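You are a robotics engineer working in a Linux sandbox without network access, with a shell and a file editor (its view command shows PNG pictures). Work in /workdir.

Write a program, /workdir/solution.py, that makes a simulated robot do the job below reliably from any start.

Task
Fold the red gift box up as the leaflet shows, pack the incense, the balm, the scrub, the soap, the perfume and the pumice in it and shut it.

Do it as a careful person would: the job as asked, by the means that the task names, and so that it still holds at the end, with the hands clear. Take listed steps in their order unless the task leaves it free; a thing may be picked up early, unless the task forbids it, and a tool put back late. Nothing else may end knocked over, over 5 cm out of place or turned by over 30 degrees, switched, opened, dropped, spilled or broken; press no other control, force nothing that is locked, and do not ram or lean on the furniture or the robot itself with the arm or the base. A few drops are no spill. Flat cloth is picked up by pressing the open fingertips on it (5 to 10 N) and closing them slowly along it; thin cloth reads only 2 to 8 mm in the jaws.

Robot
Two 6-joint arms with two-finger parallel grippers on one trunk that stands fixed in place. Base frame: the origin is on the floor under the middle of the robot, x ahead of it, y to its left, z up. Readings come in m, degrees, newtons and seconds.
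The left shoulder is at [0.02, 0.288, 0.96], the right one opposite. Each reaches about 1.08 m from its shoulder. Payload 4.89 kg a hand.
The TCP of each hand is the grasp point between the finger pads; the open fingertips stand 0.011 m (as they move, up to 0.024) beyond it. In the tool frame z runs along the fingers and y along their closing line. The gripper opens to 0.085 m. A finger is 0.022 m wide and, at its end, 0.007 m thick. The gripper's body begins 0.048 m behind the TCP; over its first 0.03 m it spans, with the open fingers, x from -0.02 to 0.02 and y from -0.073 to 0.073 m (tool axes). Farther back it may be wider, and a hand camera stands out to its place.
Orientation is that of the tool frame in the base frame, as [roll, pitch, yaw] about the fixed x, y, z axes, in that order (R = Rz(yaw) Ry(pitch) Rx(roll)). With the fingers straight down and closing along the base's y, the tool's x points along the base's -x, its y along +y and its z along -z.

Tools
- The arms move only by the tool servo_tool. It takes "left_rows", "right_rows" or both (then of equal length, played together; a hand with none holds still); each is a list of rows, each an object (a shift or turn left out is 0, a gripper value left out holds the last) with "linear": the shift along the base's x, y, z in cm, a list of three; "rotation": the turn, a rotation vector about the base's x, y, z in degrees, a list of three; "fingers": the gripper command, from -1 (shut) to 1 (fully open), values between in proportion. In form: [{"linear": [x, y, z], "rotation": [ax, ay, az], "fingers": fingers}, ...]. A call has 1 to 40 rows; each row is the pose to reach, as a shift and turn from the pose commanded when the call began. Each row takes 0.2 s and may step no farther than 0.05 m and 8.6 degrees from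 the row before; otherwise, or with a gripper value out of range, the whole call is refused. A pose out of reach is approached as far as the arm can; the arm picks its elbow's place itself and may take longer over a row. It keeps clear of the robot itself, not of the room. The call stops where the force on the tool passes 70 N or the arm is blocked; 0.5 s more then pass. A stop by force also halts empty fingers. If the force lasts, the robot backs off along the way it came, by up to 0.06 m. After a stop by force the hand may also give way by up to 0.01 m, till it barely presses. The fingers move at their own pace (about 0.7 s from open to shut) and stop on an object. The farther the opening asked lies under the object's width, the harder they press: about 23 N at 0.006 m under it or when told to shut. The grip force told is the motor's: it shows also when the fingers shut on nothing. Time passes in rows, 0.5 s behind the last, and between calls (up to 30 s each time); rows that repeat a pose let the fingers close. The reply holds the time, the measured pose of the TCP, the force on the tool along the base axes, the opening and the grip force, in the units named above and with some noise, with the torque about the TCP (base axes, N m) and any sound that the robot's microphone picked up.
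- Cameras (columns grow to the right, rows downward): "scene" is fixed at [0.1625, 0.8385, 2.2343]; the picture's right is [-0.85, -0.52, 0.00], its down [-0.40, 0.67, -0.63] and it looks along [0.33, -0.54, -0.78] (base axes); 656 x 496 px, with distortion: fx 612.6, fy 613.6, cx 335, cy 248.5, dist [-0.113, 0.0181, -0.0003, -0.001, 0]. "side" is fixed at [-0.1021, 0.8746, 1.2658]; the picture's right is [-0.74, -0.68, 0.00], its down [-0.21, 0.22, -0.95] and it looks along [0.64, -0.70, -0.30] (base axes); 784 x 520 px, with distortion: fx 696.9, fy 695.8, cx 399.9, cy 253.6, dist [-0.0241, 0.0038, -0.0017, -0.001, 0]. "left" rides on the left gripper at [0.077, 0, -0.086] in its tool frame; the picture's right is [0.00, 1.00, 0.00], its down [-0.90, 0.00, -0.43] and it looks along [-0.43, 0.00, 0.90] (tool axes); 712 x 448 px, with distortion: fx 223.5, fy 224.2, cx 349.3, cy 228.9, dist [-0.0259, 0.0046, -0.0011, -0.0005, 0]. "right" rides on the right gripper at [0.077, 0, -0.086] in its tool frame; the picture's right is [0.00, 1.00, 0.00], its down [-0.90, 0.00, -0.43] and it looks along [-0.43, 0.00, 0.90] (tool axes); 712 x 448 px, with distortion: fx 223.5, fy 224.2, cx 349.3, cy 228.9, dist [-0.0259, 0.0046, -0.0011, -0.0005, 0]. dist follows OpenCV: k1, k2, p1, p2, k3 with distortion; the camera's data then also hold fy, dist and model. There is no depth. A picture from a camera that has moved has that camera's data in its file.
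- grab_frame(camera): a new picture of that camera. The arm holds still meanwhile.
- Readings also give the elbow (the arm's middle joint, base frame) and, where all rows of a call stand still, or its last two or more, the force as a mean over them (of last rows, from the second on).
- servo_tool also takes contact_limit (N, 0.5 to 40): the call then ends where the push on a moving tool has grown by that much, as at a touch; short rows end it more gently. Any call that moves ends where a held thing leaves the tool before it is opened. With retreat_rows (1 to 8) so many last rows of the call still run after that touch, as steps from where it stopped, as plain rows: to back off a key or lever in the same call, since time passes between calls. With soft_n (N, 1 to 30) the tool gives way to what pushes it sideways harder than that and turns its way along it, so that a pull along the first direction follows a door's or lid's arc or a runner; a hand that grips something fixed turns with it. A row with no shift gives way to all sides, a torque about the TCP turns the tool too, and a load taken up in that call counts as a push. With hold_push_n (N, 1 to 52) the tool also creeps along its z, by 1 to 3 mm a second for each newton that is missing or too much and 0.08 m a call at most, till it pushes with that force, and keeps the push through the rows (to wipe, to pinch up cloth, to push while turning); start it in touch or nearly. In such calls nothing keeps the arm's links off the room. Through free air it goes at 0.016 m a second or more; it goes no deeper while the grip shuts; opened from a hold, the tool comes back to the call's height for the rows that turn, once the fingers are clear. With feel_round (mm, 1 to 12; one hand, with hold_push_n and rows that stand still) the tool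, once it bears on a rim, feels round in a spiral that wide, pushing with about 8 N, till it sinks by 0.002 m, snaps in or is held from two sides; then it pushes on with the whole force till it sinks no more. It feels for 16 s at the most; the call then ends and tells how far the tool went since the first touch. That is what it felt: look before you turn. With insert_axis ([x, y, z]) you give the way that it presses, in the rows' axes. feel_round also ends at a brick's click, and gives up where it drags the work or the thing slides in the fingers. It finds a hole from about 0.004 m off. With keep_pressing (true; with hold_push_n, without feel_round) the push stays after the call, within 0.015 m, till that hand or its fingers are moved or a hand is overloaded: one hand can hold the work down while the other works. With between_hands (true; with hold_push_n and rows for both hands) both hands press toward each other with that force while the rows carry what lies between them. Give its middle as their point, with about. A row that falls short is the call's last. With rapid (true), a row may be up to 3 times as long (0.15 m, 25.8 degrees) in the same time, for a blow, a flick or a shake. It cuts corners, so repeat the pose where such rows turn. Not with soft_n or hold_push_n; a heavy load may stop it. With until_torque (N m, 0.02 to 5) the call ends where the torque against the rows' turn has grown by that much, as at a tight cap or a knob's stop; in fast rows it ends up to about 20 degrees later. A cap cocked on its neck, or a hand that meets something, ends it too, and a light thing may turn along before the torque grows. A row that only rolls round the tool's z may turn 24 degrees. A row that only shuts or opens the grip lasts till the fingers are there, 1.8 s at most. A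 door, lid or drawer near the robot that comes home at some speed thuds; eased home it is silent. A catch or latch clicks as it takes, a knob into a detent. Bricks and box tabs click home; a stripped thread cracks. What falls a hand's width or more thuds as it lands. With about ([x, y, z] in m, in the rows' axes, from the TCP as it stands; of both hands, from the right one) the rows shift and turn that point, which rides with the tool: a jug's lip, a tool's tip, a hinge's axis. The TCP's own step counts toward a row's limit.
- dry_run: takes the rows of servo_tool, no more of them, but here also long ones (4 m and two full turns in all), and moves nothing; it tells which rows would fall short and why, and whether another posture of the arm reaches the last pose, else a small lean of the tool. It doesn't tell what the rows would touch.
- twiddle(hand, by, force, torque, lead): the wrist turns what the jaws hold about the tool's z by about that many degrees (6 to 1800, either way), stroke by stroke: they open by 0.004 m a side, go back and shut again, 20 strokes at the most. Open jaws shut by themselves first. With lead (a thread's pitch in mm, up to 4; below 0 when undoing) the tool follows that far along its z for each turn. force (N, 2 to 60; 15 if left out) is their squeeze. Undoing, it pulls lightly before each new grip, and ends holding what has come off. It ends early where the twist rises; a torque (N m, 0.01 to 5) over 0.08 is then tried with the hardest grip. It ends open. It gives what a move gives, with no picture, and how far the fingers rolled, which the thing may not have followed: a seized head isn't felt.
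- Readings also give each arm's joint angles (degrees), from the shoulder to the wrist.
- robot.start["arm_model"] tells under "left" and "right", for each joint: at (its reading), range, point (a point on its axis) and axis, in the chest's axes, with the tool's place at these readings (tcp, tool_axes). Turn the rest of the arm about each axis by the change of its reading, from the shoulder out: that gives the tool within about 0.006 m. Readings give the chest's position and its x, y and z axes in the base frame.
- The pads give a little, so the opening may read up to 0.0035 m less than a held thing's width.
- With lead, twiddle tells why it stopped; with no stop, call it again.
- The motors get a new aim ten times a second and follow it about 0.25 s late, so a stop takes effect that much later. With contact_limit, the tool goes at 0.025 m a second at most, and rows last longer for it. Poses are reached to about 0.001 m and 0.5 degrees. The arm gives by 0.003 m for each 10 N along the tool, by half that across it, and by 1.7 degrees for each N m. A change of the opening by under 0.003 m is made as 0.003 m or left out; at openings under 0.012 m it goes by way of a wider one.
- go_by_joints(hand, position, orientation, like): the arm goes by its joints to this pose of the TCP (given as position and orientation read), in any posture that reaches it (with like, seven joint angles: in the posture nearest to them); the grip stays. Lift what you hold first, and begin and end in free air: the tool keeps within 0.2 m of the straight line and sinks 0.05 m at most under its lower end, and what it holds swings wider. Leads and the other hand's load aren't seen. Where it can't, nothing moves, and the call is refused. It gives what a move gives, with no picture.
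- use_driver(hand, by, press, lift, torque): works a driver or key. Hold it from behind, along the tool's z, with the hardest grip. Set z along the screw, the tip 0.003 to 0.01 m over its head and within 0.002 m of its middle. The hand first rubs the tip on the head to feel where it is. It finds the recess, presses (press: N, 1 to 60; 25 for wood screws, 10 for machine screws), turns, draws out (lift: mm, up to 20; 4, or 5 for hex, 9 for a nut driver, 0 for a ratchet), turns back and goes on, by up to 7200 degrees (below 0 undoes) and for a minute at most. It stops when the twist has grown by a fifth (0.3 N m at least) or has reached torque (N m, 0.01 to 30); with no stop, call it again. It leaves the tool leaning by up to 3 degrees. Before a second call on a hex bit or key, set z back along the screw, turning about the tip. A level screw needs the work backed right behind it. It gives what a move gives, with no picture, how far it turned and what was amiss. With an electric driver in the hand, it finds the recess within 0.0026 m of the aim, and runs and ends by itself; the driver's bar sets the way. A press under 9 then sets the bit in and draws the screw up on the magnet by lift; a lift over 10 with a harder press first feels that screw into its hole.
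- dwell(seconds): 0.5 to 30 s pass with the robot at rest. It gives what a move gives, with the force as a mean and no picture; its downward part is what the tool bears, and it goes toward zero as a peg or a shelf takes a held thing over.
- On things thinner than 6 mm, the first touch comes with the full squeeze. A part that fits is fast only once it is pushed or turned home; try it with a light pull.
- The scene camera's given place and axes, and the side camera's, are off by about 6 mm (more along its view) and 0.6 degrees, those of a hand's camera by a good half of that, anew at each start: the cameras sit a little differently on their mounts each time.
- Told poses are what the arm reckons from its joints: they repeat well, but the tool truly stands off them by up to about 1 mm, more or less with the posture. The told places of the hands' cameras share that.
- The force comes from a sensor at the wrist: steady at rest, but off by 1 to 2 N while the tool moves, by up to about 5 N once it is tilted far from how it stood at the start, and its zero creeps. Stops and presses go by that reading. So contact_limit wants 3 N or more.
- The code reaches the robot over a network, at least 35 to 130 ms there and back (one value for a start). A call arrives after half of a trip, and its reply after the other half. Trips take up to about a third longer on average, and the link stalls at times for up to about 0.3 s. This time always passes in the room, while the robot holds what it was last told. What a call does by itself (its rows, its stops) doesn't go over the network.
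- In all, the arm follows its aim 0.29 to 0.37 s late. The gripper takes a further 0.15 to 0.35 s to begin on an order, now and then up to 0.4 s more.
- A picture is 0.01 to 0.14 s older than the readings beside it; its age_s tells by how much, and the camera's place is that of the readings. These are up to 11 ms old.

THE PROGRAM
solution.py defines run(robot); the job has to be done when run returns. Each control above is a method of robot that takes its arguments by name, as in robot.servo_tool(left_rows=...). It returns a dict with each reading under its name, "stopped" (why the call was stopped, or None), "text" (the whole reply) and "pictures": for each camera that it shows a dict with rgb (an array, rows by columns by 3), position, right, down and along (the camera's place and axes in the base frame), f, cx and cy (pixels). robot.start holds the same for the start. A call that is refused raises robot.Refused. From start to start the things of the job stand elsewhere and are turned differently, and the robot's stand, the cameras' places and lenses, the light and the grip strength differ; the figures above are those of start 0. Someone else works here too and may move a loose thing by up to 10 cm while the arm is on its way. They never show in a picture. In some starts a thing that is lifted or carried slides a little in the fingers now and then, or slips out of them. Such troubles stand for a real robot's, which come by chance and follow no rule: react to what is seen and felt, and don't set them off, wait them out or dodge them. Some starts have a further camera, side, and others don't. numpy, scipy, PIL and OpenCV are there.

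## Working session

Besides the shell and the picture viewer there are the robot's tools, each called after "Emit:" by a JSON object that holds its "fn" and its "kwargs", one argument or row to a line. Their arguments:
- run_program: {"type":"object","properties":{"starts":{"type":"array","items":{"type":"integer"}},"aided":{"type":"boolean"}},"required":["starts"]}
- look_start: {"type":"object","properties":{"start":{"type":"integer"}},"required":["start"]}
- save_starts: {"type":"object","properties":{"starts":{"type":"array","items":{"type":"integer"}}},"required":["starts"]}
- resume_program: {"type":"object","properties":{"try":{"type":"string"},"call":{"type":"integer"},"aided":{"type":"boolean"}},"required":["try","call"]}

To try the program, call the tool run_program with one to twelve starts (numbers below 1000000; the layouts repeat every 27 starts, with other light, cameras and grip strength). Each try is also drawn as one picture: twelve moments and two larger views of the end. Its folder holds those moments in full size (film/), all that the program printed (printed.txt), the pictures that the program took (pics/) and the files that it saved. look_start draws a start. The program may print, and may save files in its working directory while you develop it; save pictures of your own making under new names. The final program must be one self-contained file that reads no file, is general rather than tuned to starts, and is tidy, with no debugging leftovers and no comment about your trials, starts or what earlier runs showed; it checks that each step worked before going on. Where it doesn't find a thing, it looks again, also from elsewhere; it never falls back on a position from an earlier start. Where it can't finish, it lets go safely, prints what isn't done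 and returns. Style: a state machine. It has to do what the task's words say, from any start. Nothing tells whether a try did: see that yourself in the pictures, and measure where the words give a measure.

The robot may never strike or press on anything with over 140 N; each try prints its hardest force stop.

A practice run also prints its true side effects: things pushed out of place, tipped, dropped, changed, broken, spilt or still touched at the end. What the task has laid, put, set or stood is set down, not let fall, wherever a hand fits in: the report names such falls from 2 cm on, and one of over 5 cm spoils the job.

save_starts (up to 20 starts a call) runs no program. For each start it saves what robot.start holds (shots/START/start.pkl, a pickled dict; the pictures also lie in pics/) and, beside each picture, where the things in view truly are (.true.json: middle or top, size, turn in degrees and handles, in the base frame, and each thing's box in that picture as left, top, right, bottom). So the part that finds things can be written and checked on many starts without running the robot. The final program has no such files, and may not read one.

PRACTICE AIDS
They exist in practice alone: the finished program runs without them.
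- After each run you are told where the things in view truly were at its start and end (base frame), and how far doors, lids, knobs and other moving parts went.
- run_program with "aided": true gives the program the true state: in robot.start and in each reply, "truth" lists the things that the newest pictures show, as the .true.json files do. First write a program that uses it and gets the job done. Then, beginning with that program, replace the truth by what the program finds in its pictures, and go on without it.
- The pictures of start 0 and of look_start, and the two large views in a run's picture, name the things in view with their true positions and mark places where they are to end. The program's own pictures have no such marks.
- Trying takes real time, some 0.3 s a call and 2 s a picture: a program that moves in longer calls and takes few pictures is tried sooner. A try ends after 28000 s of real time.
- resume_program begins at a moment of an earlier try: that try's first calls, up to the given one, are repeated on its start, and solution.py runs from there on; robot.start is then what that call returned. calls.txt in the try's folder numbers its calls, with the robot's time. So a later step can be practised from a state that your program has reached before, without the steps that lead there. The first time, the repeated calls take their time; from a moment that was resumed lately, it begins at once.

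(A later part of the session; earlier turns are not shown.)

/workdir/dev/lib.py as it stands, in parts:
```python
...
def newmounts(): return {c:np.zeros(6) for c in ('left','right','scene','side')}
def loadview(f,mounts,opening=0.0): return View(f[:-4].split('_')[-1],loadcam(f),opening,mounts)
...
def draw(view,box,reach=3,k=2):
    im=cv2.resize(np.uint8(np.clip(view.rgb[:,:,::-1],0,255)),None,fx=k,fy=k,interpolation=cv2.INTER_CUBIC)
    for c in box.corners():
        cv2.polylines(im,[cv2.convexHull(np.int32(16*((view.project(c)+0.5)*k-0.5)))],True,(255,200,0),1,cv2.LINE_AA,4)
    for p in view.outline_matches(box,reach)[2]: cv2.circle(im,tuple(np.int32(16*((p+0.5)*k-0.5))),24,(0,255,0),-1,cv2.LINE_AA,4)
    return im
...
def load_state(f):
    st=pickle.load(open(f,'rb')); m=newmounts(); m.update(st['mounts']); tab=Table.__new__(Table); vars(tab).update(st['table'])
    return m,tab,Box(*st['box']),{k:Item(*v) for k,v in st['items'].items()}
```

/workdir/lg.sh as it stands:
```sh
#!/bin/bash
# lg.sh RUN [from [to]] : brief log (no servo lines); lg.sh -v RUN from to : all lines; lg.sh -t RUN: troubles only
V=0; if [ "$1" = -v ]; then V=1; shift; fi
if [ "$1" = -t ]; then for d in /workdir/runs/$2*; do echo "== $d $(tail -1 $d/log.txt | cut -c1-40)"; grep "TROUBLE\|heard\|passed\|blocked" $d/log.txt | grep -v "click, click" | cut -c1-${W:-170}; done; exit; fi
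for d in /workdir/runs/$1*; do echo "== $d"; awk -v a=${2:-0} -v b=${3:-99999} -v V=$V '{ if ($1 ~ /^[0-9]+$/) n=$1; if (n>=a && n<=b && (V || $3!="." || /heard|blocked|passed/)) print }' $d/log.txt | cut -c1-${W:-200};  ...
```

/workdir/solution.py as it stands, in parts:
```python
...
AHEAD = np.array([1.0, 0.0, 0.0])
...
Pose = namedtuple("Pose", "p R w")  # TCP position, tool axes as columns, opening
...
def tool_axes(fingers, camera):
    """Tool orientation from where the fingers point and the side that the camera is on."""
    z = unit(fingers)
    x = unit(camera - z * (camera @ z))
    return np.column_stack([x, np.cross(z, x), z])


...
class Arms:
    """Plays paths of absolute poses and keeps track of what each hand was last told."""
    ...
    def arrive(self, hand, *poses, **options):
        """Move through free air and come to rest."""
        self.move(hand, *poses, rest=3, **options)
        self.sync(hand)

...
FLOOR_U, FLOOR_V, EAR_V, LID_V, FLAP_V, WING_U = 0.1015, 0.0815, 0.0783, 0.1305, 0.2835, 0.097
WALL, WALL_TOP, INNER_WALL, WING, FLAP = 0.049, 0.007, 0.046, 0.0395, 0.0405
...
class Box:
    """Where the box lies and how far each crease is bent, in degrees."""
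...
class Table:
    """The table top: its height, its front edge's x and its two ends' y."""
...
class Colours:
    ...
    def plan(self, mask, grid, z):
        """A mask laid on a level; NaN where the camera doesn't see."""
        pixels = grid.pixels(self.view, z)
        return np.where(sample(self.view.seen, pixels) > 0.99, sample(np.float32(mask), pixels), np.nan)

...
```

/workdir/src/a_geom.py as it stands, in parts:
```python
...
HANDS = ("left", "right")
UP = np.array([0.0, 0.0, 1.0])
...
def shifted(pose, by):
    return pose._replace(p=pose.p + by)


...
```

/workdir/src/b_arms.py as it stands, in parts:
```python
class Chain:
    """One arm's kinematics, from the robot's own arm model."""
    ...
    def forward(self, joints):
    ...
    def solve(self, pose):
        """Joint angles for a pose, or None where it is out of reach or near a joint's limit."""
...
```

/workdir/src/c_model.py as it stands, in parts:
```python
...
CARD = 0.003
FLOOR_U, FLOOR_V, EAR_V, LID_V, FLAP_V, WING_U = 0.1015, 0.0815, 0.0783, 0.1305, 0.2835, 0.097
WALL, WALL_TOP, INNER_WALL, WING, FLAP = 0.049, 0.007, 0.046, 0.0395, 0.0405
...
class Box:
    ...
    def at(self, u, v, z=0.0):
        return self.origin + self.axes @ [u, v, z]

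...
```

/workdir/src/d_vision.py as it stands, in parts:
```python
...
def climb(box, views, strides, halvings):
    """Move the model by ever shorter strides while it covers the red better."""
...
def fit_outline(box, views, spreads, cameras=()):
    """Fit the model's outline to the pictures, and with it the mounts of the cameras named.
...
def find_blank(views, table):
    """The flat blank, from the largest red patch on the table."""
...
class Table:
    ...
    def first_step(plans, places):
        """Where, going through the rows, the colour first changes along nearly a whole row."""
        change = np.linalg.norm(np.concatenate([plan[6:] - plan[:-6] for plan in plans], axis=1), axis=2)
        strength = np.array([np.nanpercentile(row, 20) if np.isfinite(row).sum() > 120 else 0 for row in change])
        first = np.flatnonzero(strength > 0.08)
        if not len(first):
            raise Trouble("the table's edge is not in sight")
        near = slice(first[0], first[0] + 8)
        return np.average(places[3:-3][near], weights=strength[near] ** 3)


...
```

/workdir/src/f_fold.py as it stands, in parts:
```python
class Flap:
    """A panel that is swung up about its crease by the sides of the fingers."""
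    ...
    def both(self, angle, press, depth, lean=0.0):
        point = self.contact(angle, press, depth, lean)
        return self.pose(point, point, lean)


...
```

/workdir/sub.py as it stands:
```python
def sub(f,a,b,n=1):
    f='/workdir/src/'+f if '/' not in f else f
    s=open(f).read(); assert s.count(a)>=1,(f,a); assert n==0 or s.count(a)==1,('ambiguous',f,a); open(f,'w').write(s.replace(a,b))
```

```bash
cd /workdir && W=170 ./lg.sh 037_start3 60 215 | cut -c1-170; W=120 ./lg.sh -v 037_start3 154 175; W=170 ./lg.sh 037_start8 | head -40;  ./lg.sh 037_start0 | head -24; ./lg.sh 037_start20 0 90
```

```text
== /workdir/runs/037_start3
  60   112 track 2 [0.6835 0.0399 0.7394] -89.5 err [ 0.5  0.3 -0.6] 0.02 moved 0.4  
  60   112 STATE -> align {'left': [0.5, -3.3, 0.1, 0.4, -0.1, 7.7], 'right': [-6.9, -2.4, 7.6, 0.3, 1.7, -3.5]}
  60   112 STATE -> far_side 
  65   123 track 1 [0.6837 0.0405 0.7394] -89.6 err [ 0.4  0.5 -0.6] -0.13 moved 0.7  
  83   163 track 2 [0.6843 0.04   0.7394] -89.6 err [ 1.6 -0.  -0.6] -0.21 moved 1.1 far side=77/74 far front ear=0/-6 far back ear=0/-19 
  83   163 STATE -> near_side 
  88   173 track 1 [0.6829 0.0409 0.7394] -89.4 err [ 0.2  0.8 -0.6] -0.13 moved 1.8 far side=69/74 far front ear=0/-6 far back ear=0/-6 
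  96   195 track 2 [0.6859 0.04   0.7394] -89.7 err [ 2.   0.1 -0.6] -0.34 moved 3.6 near side=77/76 near front ear=0/-16 near back ear=0/-16 far front ear=0/-6 far back 
  96   195 STATE -> back_ears 
 100   203 track 1 [0.6863 0.04   0.7394] -89.8 err [ 2.3  0.  -0.6] -0.40 moved 0.5 near front ear=0/-16 near back ear=0/-16 far front ear=0/-6 far back ear=0/-6 
 114   242 track 2 [0.6861 0.0402 0.7394] -89.6 err [ 1.8 -0.1 -0.6] -0.25 moved 0.9 near front ear=0/-16 near back ear=88/87 far front ear=0/-6 far back ear=88/89 
 114   242 STATE -> front_ears 
 119   252 track 1 [0.686  0.0416 0.7394] -88.9 err [ 1.7  1.5 -0.6] 0.38 moved 3.6 near front ear=0/-16 far side=63/69 far front ear=0/-6 
 133   292 track 2 [0.6857 0.0401 0.7394] -89.5 err [ 1.  -0.1 -0.6] -0.16 moved 3.5 near front ear=89/87 far front ear=89/88 
 133   292 STATE -> front_wall 
 138   302 track 1 [0.6853 0.0393 0.7394] -89.4 err [ 0.5 -0.9 -0.6] -0.08 moved 1.0  
 153   336 track 2 [0.6866 0.0393 0.7394] -89.4 err [ 1.6 -0.3 -0.6] -0.19 moved 1.6 front wall=47/44 
 153   336 STATE -> lock 
 158   346 track 1 [0.6876 0.0399 0.7394] -89.4 err [ 0.7 -0.3 -0.6] -0.02 moved 1.2  
 182   401   . lean_on<seat_tabs r F[ 8.  3. 32.] w0.0 box[0.689, 0.04, 0.742] -179.0 wt=80 iw=100  heard: click, click
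 194   419 track 2 [0.6913 0.0398 0.7394] -89.1 err [ 1.5  0.1 -0.6] -0.18 moved 5.0 front wall=130/89 inner wall=91/86 near side=83/90 near front ear=82/90 far front ear
 194   419 TROUBLE lock the front wall stands at 130 degrees -> lock
 197   422 track 2 [0.6912 0.0398 0.7394] -89.1 err [ 1.5  0.1 -0.6] -0.24 moved 0.1 front wall=129/89 wall top=110/94 inner wall=91/86 near side=83/90 near front ear=82/
 202   431 track 1 [0.6912 0.0398 0.7394] -89.1 err [ 0.3 -0.3 -0.6] 0.01 moved 0.0 front wall=129/89 wall top=110/94 inner wall=91/86 near side=83/90 near front ear=82/9
== /workdir/runs/037_start3
 154   341   . over<hold_side r F[-2. -1. -0.] w55.2  
 155   343   . hold_side<lock r F[-2. -1.  0.] w2.8 box[0.687, 0.04, 0.741] -179.0 ls=92 
 156   344   . lean_on<hold_side r F[ 2.  0. 13.] w2.8 box[0.687, 0.04, 0.742] -179.0 
 157   346   . lean_on<hold_side r F[ 2.  0. 15.] w2.8  
 158   346 track 1 [0.6876 0.0399 0.7394] -89.4 err [ 0.7 -0.3 -0.6] -0.02 moved 1.2  
 159   350   . over<fold_flat l F[-0.  0. -1.] w0.0  
 160   352   . swing<fold_flat l F[ 3. -0.  1.] w0.0 box[0.687, 0.04, 0.741] -179.0 rs=92 
 161   355   . swing<fold_flat l F[-0. -0. -0.] w0.0 box[0.688, 0.04, 0.742] -179.0 rs=77 
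 162   360   . over<roll_front l F[-0. -0. -1.] w42.0 box[0.688, 0.041, 0.742] -179.0 
 163   364   . roll_front<lock l F[-1. -2. -1.] w42.0 box[0.688, 0.04, 0.742] -179.0 rfe=89 lfe=90 fw=88 wt=4 iw=3 
 164   369   . roll_front<lock l F[ 1. -4.  6.] w42.4 box[0.688, 0.04, 0.741] -179.0 rs=84 rfe=105 lfe=102 fw=91 wt=61 i
 165   372   . roll_front<lock l F[-1. -1.  3.] w42.0 lfe=90 wt=65 iw=22 
 166   376   . roll_front<lock l F[ 1. -0.  4.] w42.8 rs=88 rfe=91 fw=89 wt=75 iw=70 
 167   377   . roll_front<lock l F[-1. -1. -0.] w31.6 iw=74 
 168   379   . roll_front<lock l F[-1. -0. -2.] w20.4 box[0.688, 0.04, 0.742] -179.0 iw=89 
 169   381   . roll_front<lock l F[-1.  2. -4.] w13.2 box[0.688, 0.04, 0.743] -179.0 wt=71 iw=103 
 170   383   . roll_front<lock l F[ 0. -3. -5.] w9.2 box[0.688, 0.04, 0.744] -179.0 iw=111 
 171   385   . roll_front<lock l F[ 3. -2.  1.] w9.2 box[0.688, 0.04, 0.742] -179.0 
 172   386   . seat_tabs<lock r F[-2. -1. -0.] w30.0  
 173   388   . seat_tabs<lock r F[-1. -1. -1.] w30.0  
 174   390   . seat_tabs<lock r F[-2. -1. -0.] w0.0  
 175   391   . lean_on<seat_tabs r F[-1. -1.  1.] w0.0  
== /workdir/runs/037_start8
   9    17 track 2 [ 0.7761 -0.0911  0.7398] 65.5 err [ 0.2 -4.  -0.2] 0.19 moved 0.4  
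  12    21 track 2 [ 0.7755 -0.0911  0.7398] 65.4 err [-0.5 -4.3 -0.2] -0.01 moved 0.8  
  13    21 items 13.6s table 0.7398 0.583 [-0.654  0.547] 
           balm [0.772 0.338 0.74 ] 0 s0.88 err [-1. -0.] 0 
           scrub [0.952 0.249 0.74 ] 0 s0.72 err [ 1. -0.] 0 
           soap [ 0.876 -0.483  0.74 ] 100 s0.70 err [ 0. -3.] -2 
           perfume [ 0.709 -0.441  0.74 ] 171 s0.40 err [-1. -3.] 0 
           incense [0.662 0.143 0.74 ] 0 s0.37 err [0. 0.] 0 
           pumice [ 0.873 -0.359  0.74 ] 62 s0.84 err [ 0. -3.] -0
  13    21 STATE -> clear 
  16    37 sight incense [0.663 0.144 0.74 ] 0 s0.67 err [1. 1.] 0 uv [0.2   0.167 0.   ] 0.5s
  16    37 hover incense (Grasp(hand='left', spin=180, lean=10, width=0.045), 0.022) 6.0s
  16    37 spot [0.6577 0.3762 0.7398] 0 0.1s
  26    56 set incense {'name': 'incense', 'centre': [0.657, 0.376, 0.751], 'size': [0.045, 0.045, 0.022], 'yaw': -117.0, 'tilt': 0, 'foot_top_z': [0.74, 0.762]}
  28    59 sight balm [0.775 0.339 0.74 ] 0 s0.88 err [2. 1.] 0 uv [0.18  0.391 0.   ] 0.6s
  28    59 hover balm (Grasp(hand='left', spin=180, lean=10, width=0.045), 0.022) 1.8s
  28    59 spot [0.7777 0.3762 0.7398] 0 0.0s
  38    78 set balm {'name': 'balm', 'centre': [0.775, 0.376, 0.751], 'size': [0.045, 0.045, 0.022], 'yaw': 98.0, 'tilt': 0, 'foot_top_z': [0.74, 0.762]}
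  38    78 STATE -> survey 
  41    81 track 2 [ 0.776  -0.091   0.7398] 65.5 err [ 0.1 -4.  -0.2] 0.12 moved 0.7  
  44    84 track 2 [ 0.7754 -0.0909  0.7398] 65.3 err [-0.5 -4.  -0.2] -0.07 moved 0.9  
  45    84 items 12.2s table 0.7398 0.583 [-0.654  0.547] 
           balm [0.776 0.375 0.74 ] 0 s0.85 err [ 1. -1.] 0 
           scrub [0.952 0.249 0.74 ] 0 s0.73 err [ 1. -0.] 0 
           soap [ 0.876 -0.483  0.74 ] 102 s0.71 err [ 0. -3.] 0 
           perfume [ 0.71  -0.441  0.74 ] 171 s0.41 err [-0. -3.] 0 
           incense [0.656 0.375 0.74 ] 0 s0.77 err [-1. -1.] 0 
           pumice [ 0.873 -0.358  0.74 ] 60 s0.83 err [ 0. -2.] -2
  45    84 STATE -> align {}
  60   125 track 2 [ 0.6574 -0.0323  0.7398] 81.8 err [ 3.3 -0.4 -0.2] 0.28 moved 60.4  
  74   152 track 2 [ 0.6448 -0.0394  0.7398] 87.2 err [ 3.4 -0.1 -0.2] 0.33 moved 21.1  
  89   180 track 2 [ 0.6415 -0.0397  0.7398] 88.8 err [ 3.5 -0.1 -0.2] 0.43 moved 9.8  
 104   207 track 2 [ 0.6399 -0.0396  0.7398] 89.5 err [ 3.5 -0.  -0.2] 0.41 moved 4.6  
 104   207 STATE -> calibrate 
 123   237 track 2 [ 0.6372 -0.0397  0.7398] 89.0 err [ 0.8 -0.1 -0.2] -0.09 moved 0.6  
 123   237 STATE -> align {'left': [-3.0, -0.1, 0.0, -0.2, -1.6, 1.9], 'right': [5.4, 2.6, 4.7, 2.3, 0.9, 0.2]}
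 123   237 STATE -> far_side 
 127   246 track 1 [ 0.6373 -0.0407  0.7398] 89.0 err [ 0.6 -1.1 -0.2] -0.13 moved 1.0  
 145   285 track 2 [ 0.6377 -0.04    0.7398] 89.0 err [ 1.8 -0.5 -0.2] 0.18 moved 1.0 far side=77/74 far front ear=0/-6 far back ear=0/-5 
== /workdir/runs/037_start0
   9    17 track 2 [ 0.8317 -0.1296  0.7389] -75.9 err [ 2.2  4.5 -1.1] 0.17 moved 4.1  
  12    21 track 2 [ 0.8313 -0.1294  0.7389] -75.9 err [ 1.8  4.8 -1.1] 0.15 moved 0.5  
  13    21 items 16.0s table 0.7389 0.635 [-0.652  0.55 ] 
           balm [0.74  0.302 0.739] 0 s0.82 err [1. 3.] 0 
           scrub [0.876 0.367 0.739] 0 s0.66 err [2. 3.] 0 
           soap [ 0.773 -0.501  0.739] -2 s0.73 err [ 4. -2.] 2 
           perfume [ 0.724 -0.351  0.739] 93 s0.57 err [ 3. -1.] 0 
           incense [0.765 0.211 0.739] 0 s0.73 err [2. 3.] 0 
           pumice [ 0.663 -0.368  0.739] 64 s0.73 err [ 4. -1.] -2
  13    21 STATE -> clear 
  16    38 sight incense [0.765 0.21  0.739] 0 s0.87 err [2. 2.] 0 uv [-0.019 -0.346  0.   ] 0.5s
  16    38 hover incense (Grasp(hand='left', spin=180, lean=10, width=0.045), 0.022) 6.2s
  16    38 spot [0.9346 0.2128 0.7389] 90 0.1s
  26    59 set incense {'name': 'incense', 'centre': [0.934, 0.211, 0.751], 'size': [0.045, 0.045, 0.022], 'yaw': -117.0, 'tilt': 0, 'foot_top_z': [0.74, 0.762]}
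  29    68 sight perfume [ 0.72  -0.354  0.739] 93 s0.68 err [-1. -4.] 0 uv [0.163 0.19  0.   ] 0.8s
  29    68 hover perfume (Grasp(hand='right', spin=0, lean=-10, width=0.028), 0.022) 4.5s
  29    68 spot [ 0.6946 -0.4472  0.7389] 93.0 0.1s
  32    77 TROUBLE clear a finger came down on something at the perfume -> survey
  35    82 track 2 [ 0.8331 -0.1352  0.7389] -76.0 err [ 3.6 -1.  -1.1] -0.07 moved 6.1  
  38    85 track 2 [ 0.832  -0.1295  0.7389] -75.9 err [ 2.5  4.8 -1.1] 0.09 moved 5.9  
  39    85 items 10.3s table 0.7389 0.635 [-0.652  0.55 ] 
           balm [0.74  0.302 0.739] 0 s0.82 err [1. 3.] 0 
           scrub [0.876 0.367 0.739] 0 s0.66 err [2. 3.] 0 
== /workdir/runs/037_start20
   9    18 track 2 [ 0.8344 -0.1108  0.7389] -131.8 err [-1.1  2.  -1.1] 0.22 moved 5.0  
  12    21 track 2 [ 0.8348 -0.1118  0.7389] -131.6 err [-0.8  1.1 -1.1] 0.39 moved 1.8  
  12    21 TROUBLE survey the table's edge is not in sight -> survey
  21    38 track 2 [ 0.8357 -0.1119  0.7388] -131.6 err [ 0.1  0.9 -1.2] 0.47 moved 3.4  
  24    42 track 2 [ 0.8351 -0.1122  0.7388] -131.5 err [-0.9  0.8 -1.2] 0.53 moved 0.7  
  24    42 TROUBLE survey the table's edge is not in sight -> survey
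  33    58 track 2 [ 0.8343 -0.1111  0.7388] -131.7 err [-1.3  1.7 -1.2] 0.28 moved 5.1  
  36    62 track 2 [ 0.835  -0.1115  0.7388] -131.6 err [-0.6  1.5 -1.2] 0.39 moved 1.3  
  36    62 TROUBLE survey the table's edge is not in sight -> survey
  45    78 track 2 [ 0.8354 -0.112   0.7387] -131.5 err [-0.1  0.9 -1.3] 0.49 moved 3.4  
  48    82 track 2 [ 0.8351 -0.1121  0.7387] -131.4 err [-0.9  0.9 -1.3] 0.56 moved 0.5  
  49    82 items 11.7s table 0.7387 0.632 [-0.643  0.551] 
           balm [0.885 0.325 0.739] 0 s0.83 err [-2.  1.] 0 
           scrub [0.754 0.288 0.739] 0 s0.38 err [-3.  0.] 0 
           soap [ 0.857 -0.427  0.739] 172 s0.70 err [-0.  2.] 0 
           perfume [ 0.805 -0.503  0.739] 154 s0.66 err [1. 5.] 0 
           incense [0.967 0.343 0.739] 0 s0.79 err [-5.  0.] 0 
           pumice [ 1.023 -0.259  0.739] 90 s0.74 err [-6. -1.] -2
  49    82 STATE -> clear 
  52    98 sight scrub [0.758 0.288 0.739] 0 s0.79 err [ 1. -0.] 0 uv [ 0.322 -0.249  0.   ] 1.0s
  52    98 hover scrub (Grasp(hand='left', spin=180, lean=10, width=0.045), 0.022) 6.4s
  52    98 spot [0.7524 0.3271 0.7387] 0 0.1s
  62   117 set scrub {'name': 'scrub', 'centre': [0.75, 0.327, 0.751], 'size': [0.045, 0.045, 0.022], 'yaw': -94.0, 'tilt': 0, 'foot_top_z': [0.74, 0.762]}
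  62   117 STATE -> survey 
  65   120 track 2 [ 0.836  -0.1118  0.7387] -131.5 err [ 0.2  1.1 -1.3] 0.54 moved 1.0  
  68   124 track 2 [ 0.835  -0.1122  0.7387] -131.5 err [-0.8  0.7 -1.3] 0.66 moved 1.0  
  69   124 items 9.9s table 0.7387 0.632 [-0.643  0.551] 
           balm [0.885 0.325 0.739] 0 s0.82 err [-2.  1.] 0 
           scrub [0.748 0.327 0.739] 0 s0.57 err [-2. -0.] 0 
           soap [ 0.857 -0.427  0.739] 172 s0.71 err [-0.  2.] 0 
           perfume [ 0.805 -0.503  0.739] 153 s0.66 err [1. 5.] -1 
           incense [0.967 0.343 0.739] 0 s0.80 err [-5.  0.] 0 
           pumice [ 1.027 -0.257  0.739] 93 s0.77 err [-2.  1.] 1
  69   124 STATE -> align {}
  85   170 track 2 [0.6769 0.0649 0.7387] -81.8 err [ 0.2 -0.  -1.3] 0.26 moved 40.9  
```

```bash
cd /workdir && W=170 ./lg.sh -v 037_start8 146 158; W=170 ./lg.sh -v 037_start0 29 32; W=170 ./lg.sh 037_start20 85 130 | cut -c1-100; ls runs/037_start0/pics | grep png | head -16 | tr '\n' ' '; ls runs/037_start20/pics | grep png | head -12 | tr '\n' ' '; ls runs/037_start8/film; grep -n "def dry\|dry_run" -r old/*.py old/src_v1 | head -3
```

```text
== /workdir/runs/037_start8
 146   290   . over<hold l F[-0.  1. -1.] w0.0  
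 147   292   . touch<press l F[-0.  0.  1.] w0.0  row 6 (left hand): TOUCH as much
 148   293   . lean_on<press l F[ 7.  2. 23.] w0.0  
 149   293 track 1 [ 0.6358 -0.0441  0.7398] 89.2 err [-0.6 -4.4 -0.2] 0.24 moved 5.0 far front ear=0/-6 far back ear=0/-5 
 150   298   . over<fold_overhang r F[ 1. -2. -0.] w0.0  
 151   302   . touch<withdraw l F[ 0.  0. -1.] w0.0  
 152   307   . touch<withdraw r F[ 1. -1. -0.] w0.0  
 153   308   . withdraw<after_trouble l F[ 1.  1. -0.] w0.0 r F[ 2. -1. -0.] w0.0  
 153   308 TROUBLE near_side the right hand fell short -> near_side
 154   313   . views_from<locate l F[-0.  0.  1.] w0.0 r F[ 1. -1.  0.] w0.0  
 156   313 track 2 [ 0.6379 -0.0402  0.7398] 88.9 err [ 1.4 -0.7 -0.2] 0.09 moved 5.0 near side=0/0 far front ear=0/-6 far back ear=0/-5 
 157   318   . over<hold l F[ 0.  0. -1.] w0.0  
 158   320   . touch<press l F[-1.  1.  1.] w0.0  row 6 (left hand): TOUCH as much
== /workdir/runs/037_start0
  29    68 sight perfume [ 0.72  -0.354  0.739] 93 s0.68 err [-1. -4.] 0 uv [0.163 0.19  0.   ] 0.8s
  29    68 hover perfume (Grasp(hand='right', spin=0, lean=-10, width=0.028), 0.022) 4.5s
  29    68 spot [ 0.6946 -0.4472  0.7389] 93.0 0.1s
  30    70   . take<shift_item r F[-0.  0.  0.] w49.9  
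  31    73   . touch<take r F[-0.  0.  1.] w49.9  row 12 (right hand): TOUCH as mu
  32    77   . touch<withdraw r F[ 0. -0. -0.] w49.9  
  32    77 TROUBLE clear a finger came down on something at the perfume -> survey
== /workdir/runs/037_start20
  85   170 track 2 [0.6769 0.0649 0.7387] -81.8 err [ 0.2 -0.  -1.3] 0.26 moved 40.9  
  99   198 track 2 [0.6883 0.0426 0.7387] -89.5 err [ 0.2  0.3 -1.3] 0.14 moved 4.3  
  99   198 STATE -> calibrate 
 118   229 track 2 [0.687  0.0423 0.7387] -89.5 err [-1.  -0.1 -1.3] 0.17 moved 0.2  
 118   229 STATE -> align {'left': [-11.4, -4.9, -1.1, 0.6, -4.0, -2.2], 'right': [-5.4, -1.0, 5.4, 
 118   229 STATE -> far_side 
 123   240 track 1 [0.6871 0.0427 0.7387] -89.5 err [-1.1  0.3 -1.3] 0.10 moved 0.5  
000_left.png 000_right.png 000_scene.png 000_side.png 002_left.png 003_right.png 014_left.png 015_right.png 016_scene.png 020_left.png 038_right.png 045_left.png 047_right.png 049_left.png 050_right.png 051_scene.png 000_left.png 000_right.png 000_scene.png 000_side.png 002_left.png 003_right.png 014_left.png 015_right.png 017_left.png 018_right.png 029_left.png 030_right.png 00_0s.png
01_21s.png
02_44s.png
03_64s.png
04_84s.png
05_113s.png
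06_147s.png
07_180s.png
08_228s.png
09_275s.png
10_346s.png
11_392s.png
```

```bash
cd /workdir && cat > dev/t10.py <<'E'
from lib import *
st=pickle.load(open('/workdir/runs/037_start8/state_145.pkl','rb'))
m,tab,box,items=load_state('/workdir/runs/037_start8/state_145.pkl')
ch={h:Chain(st['model'][h],np.array([0,0,0.9601])) for h in HANDS}
print(ch['right'].limits.T, ch['right'].angles)
flap=Flap(box.at(FLOOR_U, -0.03, CARD / 2), box.U, WALL, -box.V, box.U, 0.0)
for lean in (50,40,30):
  p=shifted(flap.both(0,0,0.012,lean),0.022*flap.out)
  for dz in (0,0.12):
    j=ch['right'].solve(shifted(p,dz*UP)); print(lean,dz,p.p,j); 
    if j is not None: print(ch['right'].forward(j)[2].round(3).tolist())
E
cd dev; python3 t10.py; sed -n 148,153p ../runs/037_start8/calls.txt; ls ../runs/037_start8/ | head -30 | tr '\n' ' '
```

```text
[[-170.  -95.    2.  -66. -170. -175.]
 [ 170.  112.  164.  273.  170.  175.]] [ -9.09   5.19 107.86 112.92  89.84  -9.13]
50 0 [ 0.4482 -0.0666  0.7393] [ 41.3107  52.3225 131.1248 224.8078 121.0679  30.3656]
[[0.06, -0.42, 0.96], [-0.031, -0.316, 0.96], [0.308, -0.193, 1.22], [0.29, -0.208, 0.829], [0.206, -0.113, 0.829], [0.339, -0.065, 0.831]]
50 0.12 [ 0.4482 -0.0666  0.7393] [ 41.3108  30.1156 135.1671 206.6431 121.0679  30.3658]
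[[0.06, -0.42, 0.96], [-0.031, -0.316, 0.96], [0.216, -0.274, 1.328], [0.29, -0.208, 0.949], [0.206, -0.113, 0.949], [0.339, -0.065, 0.951]]
40 0 [ 0.4484 -0.0666  0.7421] [ 38.4684  44.2854 132.3278 209.5215 114.1387  32.2772]
[[0.06, -0.42, 0.96], [-0.026, -0.312, 0.96], [0.288, -0.23, 1.264], [0.306, -0.216, 0.873], [0.227, -0.116, 0.873], [0.357, -0.065, 0.851]]
40 0.12 [ 0.4484 -0.0666  0.7421] [ 38.4637  22.5997 133.8683 189.3826 114.1334  32.2739]
[[0.06, -0.42, 0.96], [-0.026, -0.312, 0.96], [0.184, -0.313, 1.353], [0.306, -0.216, 0.993], [0.227, -0.116, 0.993], [0.357, -0.065, 0.971]]
30 0 [ 0.449  -0.0666  0.7449] [ 35.4714  37.5457 131.4402 193.8673 107.3082  32.6605]
[[0.06, -0.42, 0.96], [-0.02, -0.308, 0.96], [0.267, -0.264, 1.297], [0.328, -0.221, 0.912], [0.254, -0.117, 0.912], [0.378, -0.065, 0.868]]
30 0.12 [ 0.449  -0.0666  0.7449] [ 35.4713  17.4508 130.7699 173.1023 107.308   32.6604]
[[0.06, -0.42, 0.96], [-0.02, -0.308, 0.96], [0.16, -0.34, 1.366], [0.328, -0.221, 1.032], [0.254, -0.117, 1.032], [0.378, -0.065, 0.988]]
148 293.4 s servo_tool
149 293.5 s grab_frame
150 298.1 s servo_tool
151 302.5 s servo_tool
152 307.4 s servo_tool
153 308.4 s servo_tool
calls.txt film film.png log.txt pics printed.txt solution.py state_013.pkl state_038.pkl state_045.pkl state_104.pkl state_123.pkl state_145.pkl 
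```

View /workdir/runs/037_start8/film/10_346s.png

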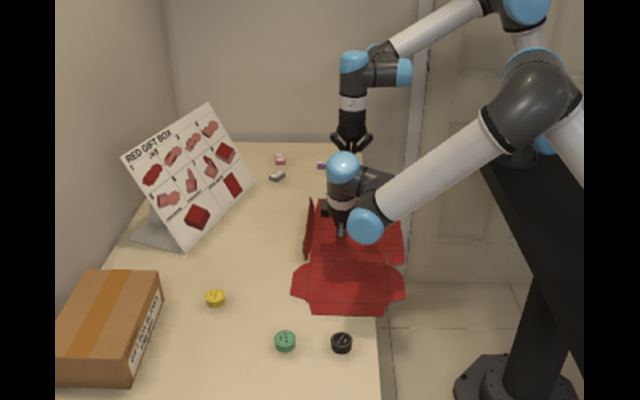

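```bash
cd /workdir && cat src/[a-w]_*.py > solution.py && cat >> solution.py <<'E'

def run(robot):
    arms=Arms(robot); box=Box([0.636,-0.04,0.74],90)
    def dry(hand,poses):
        o=arms.aim[hand]
        rows=[{"linear":(100*(p.p-o.p)).tolist(),"rotation":Rotation.from_matrix(p.R@o.R.T).as_rotvec(degrees=True).tolist()} for p in poses]
        return robot.dry_run(**{hand+'_rows':rows})['text'].replace('\n',' | ')[:330]
    arms.arrive('left',Pose(np.array([0.65,0.35,1.1]),arms.aim['left'].R,0))
    arms.arrive('right',Pose(np.array([0.55,-0.1,0.95]),tool_axes(-UP,box.U),0))
    flap=Flap(box.at(FLOOR_U, -0.03, CARD / 2), box.U, WALL, -box.V, box.U, 0.0)
    for lean in (50,40,35,30):
        p=shifted(flap.both(0,0,0.012,lean),0.022*flap.out)
        for dz in (0.12,0.0):
            print('side',lean,dz,dry('right',[shifted(p,dz*UP+0.1*AHEAD),shifted(p,dz*UP)]))
    arms.arrive('right',Pose(np.array([0.65,-0.35,1.1]),arms.aim['right'].R,0))
    arms.arrive('left',Pose(np.array([0.55,0.2,0.95]),tool_axes(-UP,box.U),0))
    flap=Flap(box.at(WING_U, 0.2215, CARD / 2), box.U, WING, box.V, box.U, 0.0)
    for lean in (50,40,35):
        p=shifted(flap.both(0,0,0.012,lean),0.022*flap.out)
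        for dz in (0.12,0.0):
            print('wing',lean,dz,dry('left',[shifted(p,dz*UP+0.1*AHEAD),shifted(p,dz*UP)]))
E
cat > dev/t11.py <<'E'
from lib import *
m=newmounts(); d='/workdir/runs/037_start20/pics/'
V=[loadview(d+f+'.png',m) for f in ('002_left','003_right','014_left','015_right')]
old=Table.first_step
def fs(plans,places):
    change = np.linalg.norm(np.concatenate([plan[6:] - plan[:-6] for plan in plans], axis=1), axis=2)
    st=np.array([np.nanpercentile(row, 20) if np.isfinite(row).sum() > 120 else 0 for row in change])
    k=np.argsort(-st)[:6]; print(places[3:-3][k],st[k].round(3),np.isfinite(change).sum(1)[k])
    return places[3:-3][k[0]]
Table.first_step=staticmethod(fs)
Table(V,Box([0.835,-0.112,0.7389],-131.6))
cv2.imwrite('/workdir/a.png',np.vstack([np.hstack([np.uint8(v.rgb[:,:,::-1].clip(0,255)) for v in V[i:i+2]]) for i in (0,2)]))
E
cd dev; python3 t11.py
```

```text
[0.632 0.634 0.63  0.628 0.636 0.626] [0.271 0.247 0.214 0.178 0.084 0.071] [1038 1113  788  590 1098  589]
[-0.64  -0.638 -0.642 -0.644 -0.636 -0.646] [0.641 0.606 0.565 0.405 0.351 0.183] [394 396 392 390 398 388]
[0.552 0.554 0.55  0.556 0.544 0.546] [0.041 0.039 0.038 0.038 0.036 0.036] [521 519 523 517 529 527]
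```

Emit:
{"fn": "run_program", "kwargs": {
  "starts": [8],
  "aided": true
}}

```text
start 8: the program ran to its end; ended at 11 s after 18 calls; force stops 0; side effects: none; picture: runs/038_start8/film.png
truly, at the start (base frame, m): red gift box middle [0.776, -0.087, 0.741], turned -25.0 degrees; incense middle [0.662, 0.143, 0.751], turned -117.0 degrees; red gift box inside top [0.777, -0.085, 0.743], turned -25.0 degrees; balm middle [0.773, 0.338, 0.751], turned 97.0 degrees; scrub middle [0.951, 0.249, 0.751], turned 89.0 degrees; soap middle [0.876, -0.48, 0.75], turned 102.0 degrees; perfume middle [0.71, -0.438, 0.751], turned -9.0 degrees; pumice middle [0.873, -0.356, 0.749], turned 62.0 degrees; red gift box left back ear middle [0.706, 0.062, 0.741], turned to 0.0 degrees (shut 90.0, open 0.0); red gift box left lid wing middle [0.759, 0.153, 0.741], turned to 0.0 degrees (shut 90.0, open 0.0); red gift box left side middle [0.661, -0.034, 0.741], turned to 0.0 degrees (shut 90.0, open 0.0); red gift box inner wall middle [0.709, -0.234, 0.741], turned to -0.0 degrees (shut 90.0, open 0.0); red gift box wall top middle [0.72, -0.209, 0.741], turned to -0.0 degrees (shut 90.0, open 0.0); red gift box back wall middle [0.82, 0.01, 0.741], turned to -0.0 degrees (shut 90.0, open 0.0); red gift box lid middle [0.863, 0.101, 0.741], turned to 0.0 degrees (shut 90.0, open 0.0); red gift box left front ear middle [0.617, -0.132, 0.741], turned to -0.0 degrees (shut 90.0, open 0.0)
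truly, at the end (base frame, m): red gift box middle [0.776, -0.087, 0.741], turned -25.0 degrees; incense middle [0.662, 0.143, 0.751], turned -117.0 degrees; red gift box inside top [0.777, -0.085, 0.743], turned -25.0 degrees; balm middle [0.773, 0.338, 0.751], turned 97.0 degrees; scrub middle [0.951, 0.249, 0.751], turned 89.0 degrees; soap middle [0.876, -0.48, 0.75], turned 102.0 degrees; perfume middle [0.71, -0.438, 0.751], turned -9.0 degrees; pumice middle [0.873, -0.356, 0.749], turned 62.0 degrees; red gift box left back ear middle [0.706, 0.062, 0.741], turned to 0.0 degrees (shut 90.0, open 0.0); red gift box left lid wing middle [0.759, 0.153, 0.741], turned to 0.0 degrees (shut 90.0, open 0.0); red gift box left side middle [0.661, -0.034, 0.741], turned to 0.0 degrees (shut 90.0, open 0.0); red gift box inner wall middle [0.709, -0.234, 0.741], turned to -0.0 degrees (shut 90.0, open 0.0); red gift box lid middle [0.863, 0.101, 0.741], turned to 0.0 degrees (shut 90.0, open 0.0); red gift box back wall middle [0.82, 0.01, 0.741], turned to -0.0 degrees (shut 90.0, open 0.0); red gift box wall top middle [0.72, -0.209, 0.741], turned to -0.0 degrees (shut 90.0, open 0.0); red gift box left front ear middle [0.617, -0.132, 0.741], turned to -0.0 degrees (shut 90.0, open 0.0)
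truly, parts that move: red gift box left back ear turns from 90 (shut) to 0 (open) degrees: 0 at the start, 0 to 0 on the way, 0 at the end; red gift box left lid wing turns from 90 (shut) to 0 (open) degrees: 0 at the start, 0 to 0 on the way, 0 at the end; red gift box left side turns from 90 (shut) to 0 (open) degrees: 0 at the start, 0 to 0 on the way, 0 at the end; red gift box inner wall turns from 90 (shut) to 0 (open) degrees: -0 at the start, -0 to -0 on the way, -0 at the end; red gift box wall top turns from 90 (shut) to 0 (open) degrees: -0 at the start, -0 to -0 on the way, -0 at the end; red gift box back wall turns from 90 (shut) to 0 (open) degrees: -0 at the start, -0 to -0 on the way, -0 at the end; red gift box lid turns from 90 (shut) to 0 (open) degrees: 0 at the start, 0 to 0 on the way, 0 at the end; red gift box left front ear turns from 90 (shut) to 0 (open) degrees: -0 at the start, -0 to -0 on the way, -0 at the end
side 50 0.12 every row is in reach
side 50 0.0 right hand would fall short: row 2 (row 2: the arm would meet the robot's body; short by 0.013 m and 0.0 degrees; no clear posture reaches the last pose from here; it does with the tool turned by [-10.0, 0.0, -11.0] degrees about the base axes)
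side 40 0.12 every row is in reach
side 40 0.0 every row is in reach
side 35 0.12 every row is in reach
side 35 0.0 every row is in reach
side 30 0.12 every row is in reach
side 30 0.0 every row is in reach
wing 50 0.12 every row is in reach
wing 50 0.0 left hand would fall short: row 2 (row 2: the arm would meet the robot's body; short by 0.009 m and 0.0 degrees; no clear posture reaches the last pose from here; it does with the tool turned by [-7.0, 11.0, -8.0] degrees about the base axes)
wing 40 0.12 every row is in reach
wing 40 0.0 every row is in reach
wing 35 0.12 every row is in reach
wing 35 0.0 every row is in reach
```

```bash
cd /workdir && cat > dev/t11.py <<'E'
from lib import *
def fs(plans,places):
    change = np.linalg.norm(np.concatenate([plan[6:] - plan[:-6] for plan in plans], axis=1), axis=2)
    st=np.array([np.nanpercentile(row, 20) if np.isfinite(row).sum() > 120 else 0 for row in change])
    first=np.flatnonzero(st>0.025)[0]; k=first+np.argmax(st[first:first+10])
    OUT.append('%.3f peak %.3f inner %.3f |'%(places[3:-3][k],st[k],st[:max(k-9,1)].max())); return places[3:-3][k]
Table.first_step=staticmethod(fs)
for d in sorted(glob.glob('/workdir/runs/033_*'))+sorted(glob.glob('/workdir/runs/037_*')):
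    m=newmounts(); OUT=[]
    F=('005_left','006_right') if '033' in d else [f.split('/')[-1][:-4] for f in sorted(glob.glob(d+'/pics/*.png')) if '/000_' not in f][:4]
    V=[loadview(d+'/pics/'+f+'.png',m) for f in F]
    b=find_blank(V[:2],0.75); b.origin[2]=0.74
    Table(V,b); print(d[-11:],*OUT)
E
cd dev; python3 t11.py
```

```text
/033_start0 0.638 peak 0.199 inner 0.014 | -0.650 peak 0.963 inner 0.014 | 0.550 peak 0.406 inner 0.009 |
/033_start1 0.754 peak 0.039 inner 0.027 | -0.554 peak 0.464 inner 0.011 | 0.656 peak 0.287 inner 0.007 |Traceback (most recent call last):
  File "/workdir/dev/t11.py", line 13, in <module>
    Table(V,b); print(d[-11:],*OUT)
    ~~~~~^^^^^
  File "/workdir/src/d_vision.py", line 164, in __init__
    self.ends.append(self.first_step([plan[x > self.edge + 0.01][:, outer].swapaxes(0, 1) for plan in plans], y[outer]))
                     ~~~~~~~~~~~~~~~^^^^^^^^^^^^^^^^^^^^^^^^^^^^^^^^^^^^^^^^^^^^^^^^^^^^^^^^^^^^^^^^^^^^^^^^^^^^^^^^^^^
  File "/workdir/dev/t11.py", line 5, in fs
    first=np.flatnonzero(st>0.025)[0]; k=first+np.argmax(st[first:first+10])
          ~~~~~~~~~~~~~~~~~~~~~~~~^^^
IndexError: index 0 is out of bounds for axis 0 with size 0
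```

```bash
cd /workdir && sed -i 's/st>0.025/st>min(0.08,0.6*st.max())/' dev/t11.py && cd dev && python3 t11.py
```

```text
/033_start0 0.638 peak 0.199 inner 0.014 | -0.650 peak 0.963 inner 0.014 | 0.550 peak 0.406 inner 0.009 |
/033_start1 0.632 peak 0.149 inner 0.039 | -0.548 peak 0.605 inner 0.012 | 0.656 peak 0.285 inner 0.007 |
033_start14 0.576 peak 0.196 inner 0.029 | -0.650 peak 0.911 inner 0.009 | 0.554 peak 0.463 inner 0.006 |
033_start16 0.584 peak 0.193 inner 0.018 | -0.604 peak 0.962 inner 0.011 | 0.598 peak 0.482 inner 0.007 |
033_start19 0.586 peak 0.193 inner 0.023 | -0.600 peak 0.991 inner 0.017 | 0.596 peak 0.517 inner 0.009 |
033_start20 0.634 peak 0.193 inner 0.016 | -0.640 peak 0.973 inner 0.021 | 0.554 peak 0.072 inner 0.015 |
033_start24 0.586 peak 0.162 inner 0.024 | -0.646 peak 0.979 inner 0.014 | 0.548 peak 0.453 inner 0.008 |
033_start26 0.580 peak 0.189 inner 0.016 | -0.600 peak 1.004 inner 0.012 | 0.596 peak 0.289 inner 0.008 |
/033_start4 0.642 peak 0.255 inner 0.019 | -0.598 peak 1.002 inner 0.014 | 0.596 peak 0.264 inner 0.014 |
/033_start7 0.582 peak 0.206 inner 0.013 | -0.708 peak 0.842 inner 0.020 | 0.494 peak 0.388 inner 0.011 |
/033_start8 0.586 peak 0.250 inner 0.016 | -0.654 peak 0.915 inner 0.013 | 0.548 peak 0.485 inner 0.007 |
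/033_start9 0.580 peak 0.188 inner 0.014 | -0.650 peak 0.968 inner 0.014 | 0.550 peak 0.460 inner 0.010 |
/037_start0 0.636 peak 0.287 inner 0.016 | -0.650 peak 0.691 inner 0.072 | 0.548 peak 0.298 inner 0.008 |
037_start20 0.632 peak 0.266 inner 0.015 | -0.638 peak 0.632 inner 0.020 | 0.550 peak 0.041 inner 0.013 |
/037_start3 0.632 peak 0.329 inner 0.023 | -0.552 peak 0.207 inner 0.011 | 0.654 peak 0.227 inner 0.006 |
/037_start8 0.584 peak 0.243 inner 0.021 | -0.654 peak 0.691 inner 0.012 | 0.546 peak 0.389 inner 0.006 |
```

```bash
cd /workdir && python3 - <<'E'
from sub import sub
sub('d_vision.py','first = np.flatnonzero(strength > 0.08)','first = np.flatnonzero(strength > np.clip(0.4 * strength.max(), 0.025, 0.11))')
E
ls runs/037_start8/pics | grep png | tail -14 | tr '\n' ' '; cat > dev/t12.py <<'E'
from lib import *
m,tab,box,items=load_state('/workdir/runs/037_start8/state_145.pkl')
F=sorted(glob.glob('/workdir/runs/037_start8/pics/*.png'))
k=[i for i,f in enumerate(F) if int(f.split('/')[-1][:3])>0]
ims=[]
for f in F[-12:-10]:
    v=loadview(f,m); b,n=fit_outline(box,[v],{"x": 0.01, "y": 0.01, "heading": 2,'far side':4}); print(f,b.origin,b.heading,n)
    c=climb(box,[v],{"x": 0.02, "y": 0.02, "heading": 5}, 3); b2,n2=fit_outline(c,[v],{"x": 0.01, "y": 0.01, "heading": 2,'far side':4}); print(c.origin,b2.origin,n2)
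    ims.append(draw(v,box,k=1))
cv2.imwrite('/workdir/a.png',np.hstack(ims))
E
cd dev; python3 t12.py
```

```text
149_right.png 154_right.png 173_left.png 174_right.png 179_right.png 186_left.png 187_right.png 191_right.png 198_left.png 199_right.png 204_right.png 211_left.png 212_right.png 216_right.png /workdir/runs/037_start8/pics/173_left.png [ 0.638  -0.0396  0.7398] 89.03024074659078 75
[ 0.6377 -0.04    0.7398] [ 0.638  -0.0396  0.7398] 75
/workdir/runs/037_start8/pics/174_right.png [ 0.6366 -0.0427  0.7398] 88.74606834629492 28
[ 0.6377 -0.04    0.7398] [ 0.6366 -0.0427  0.7398] 28
```

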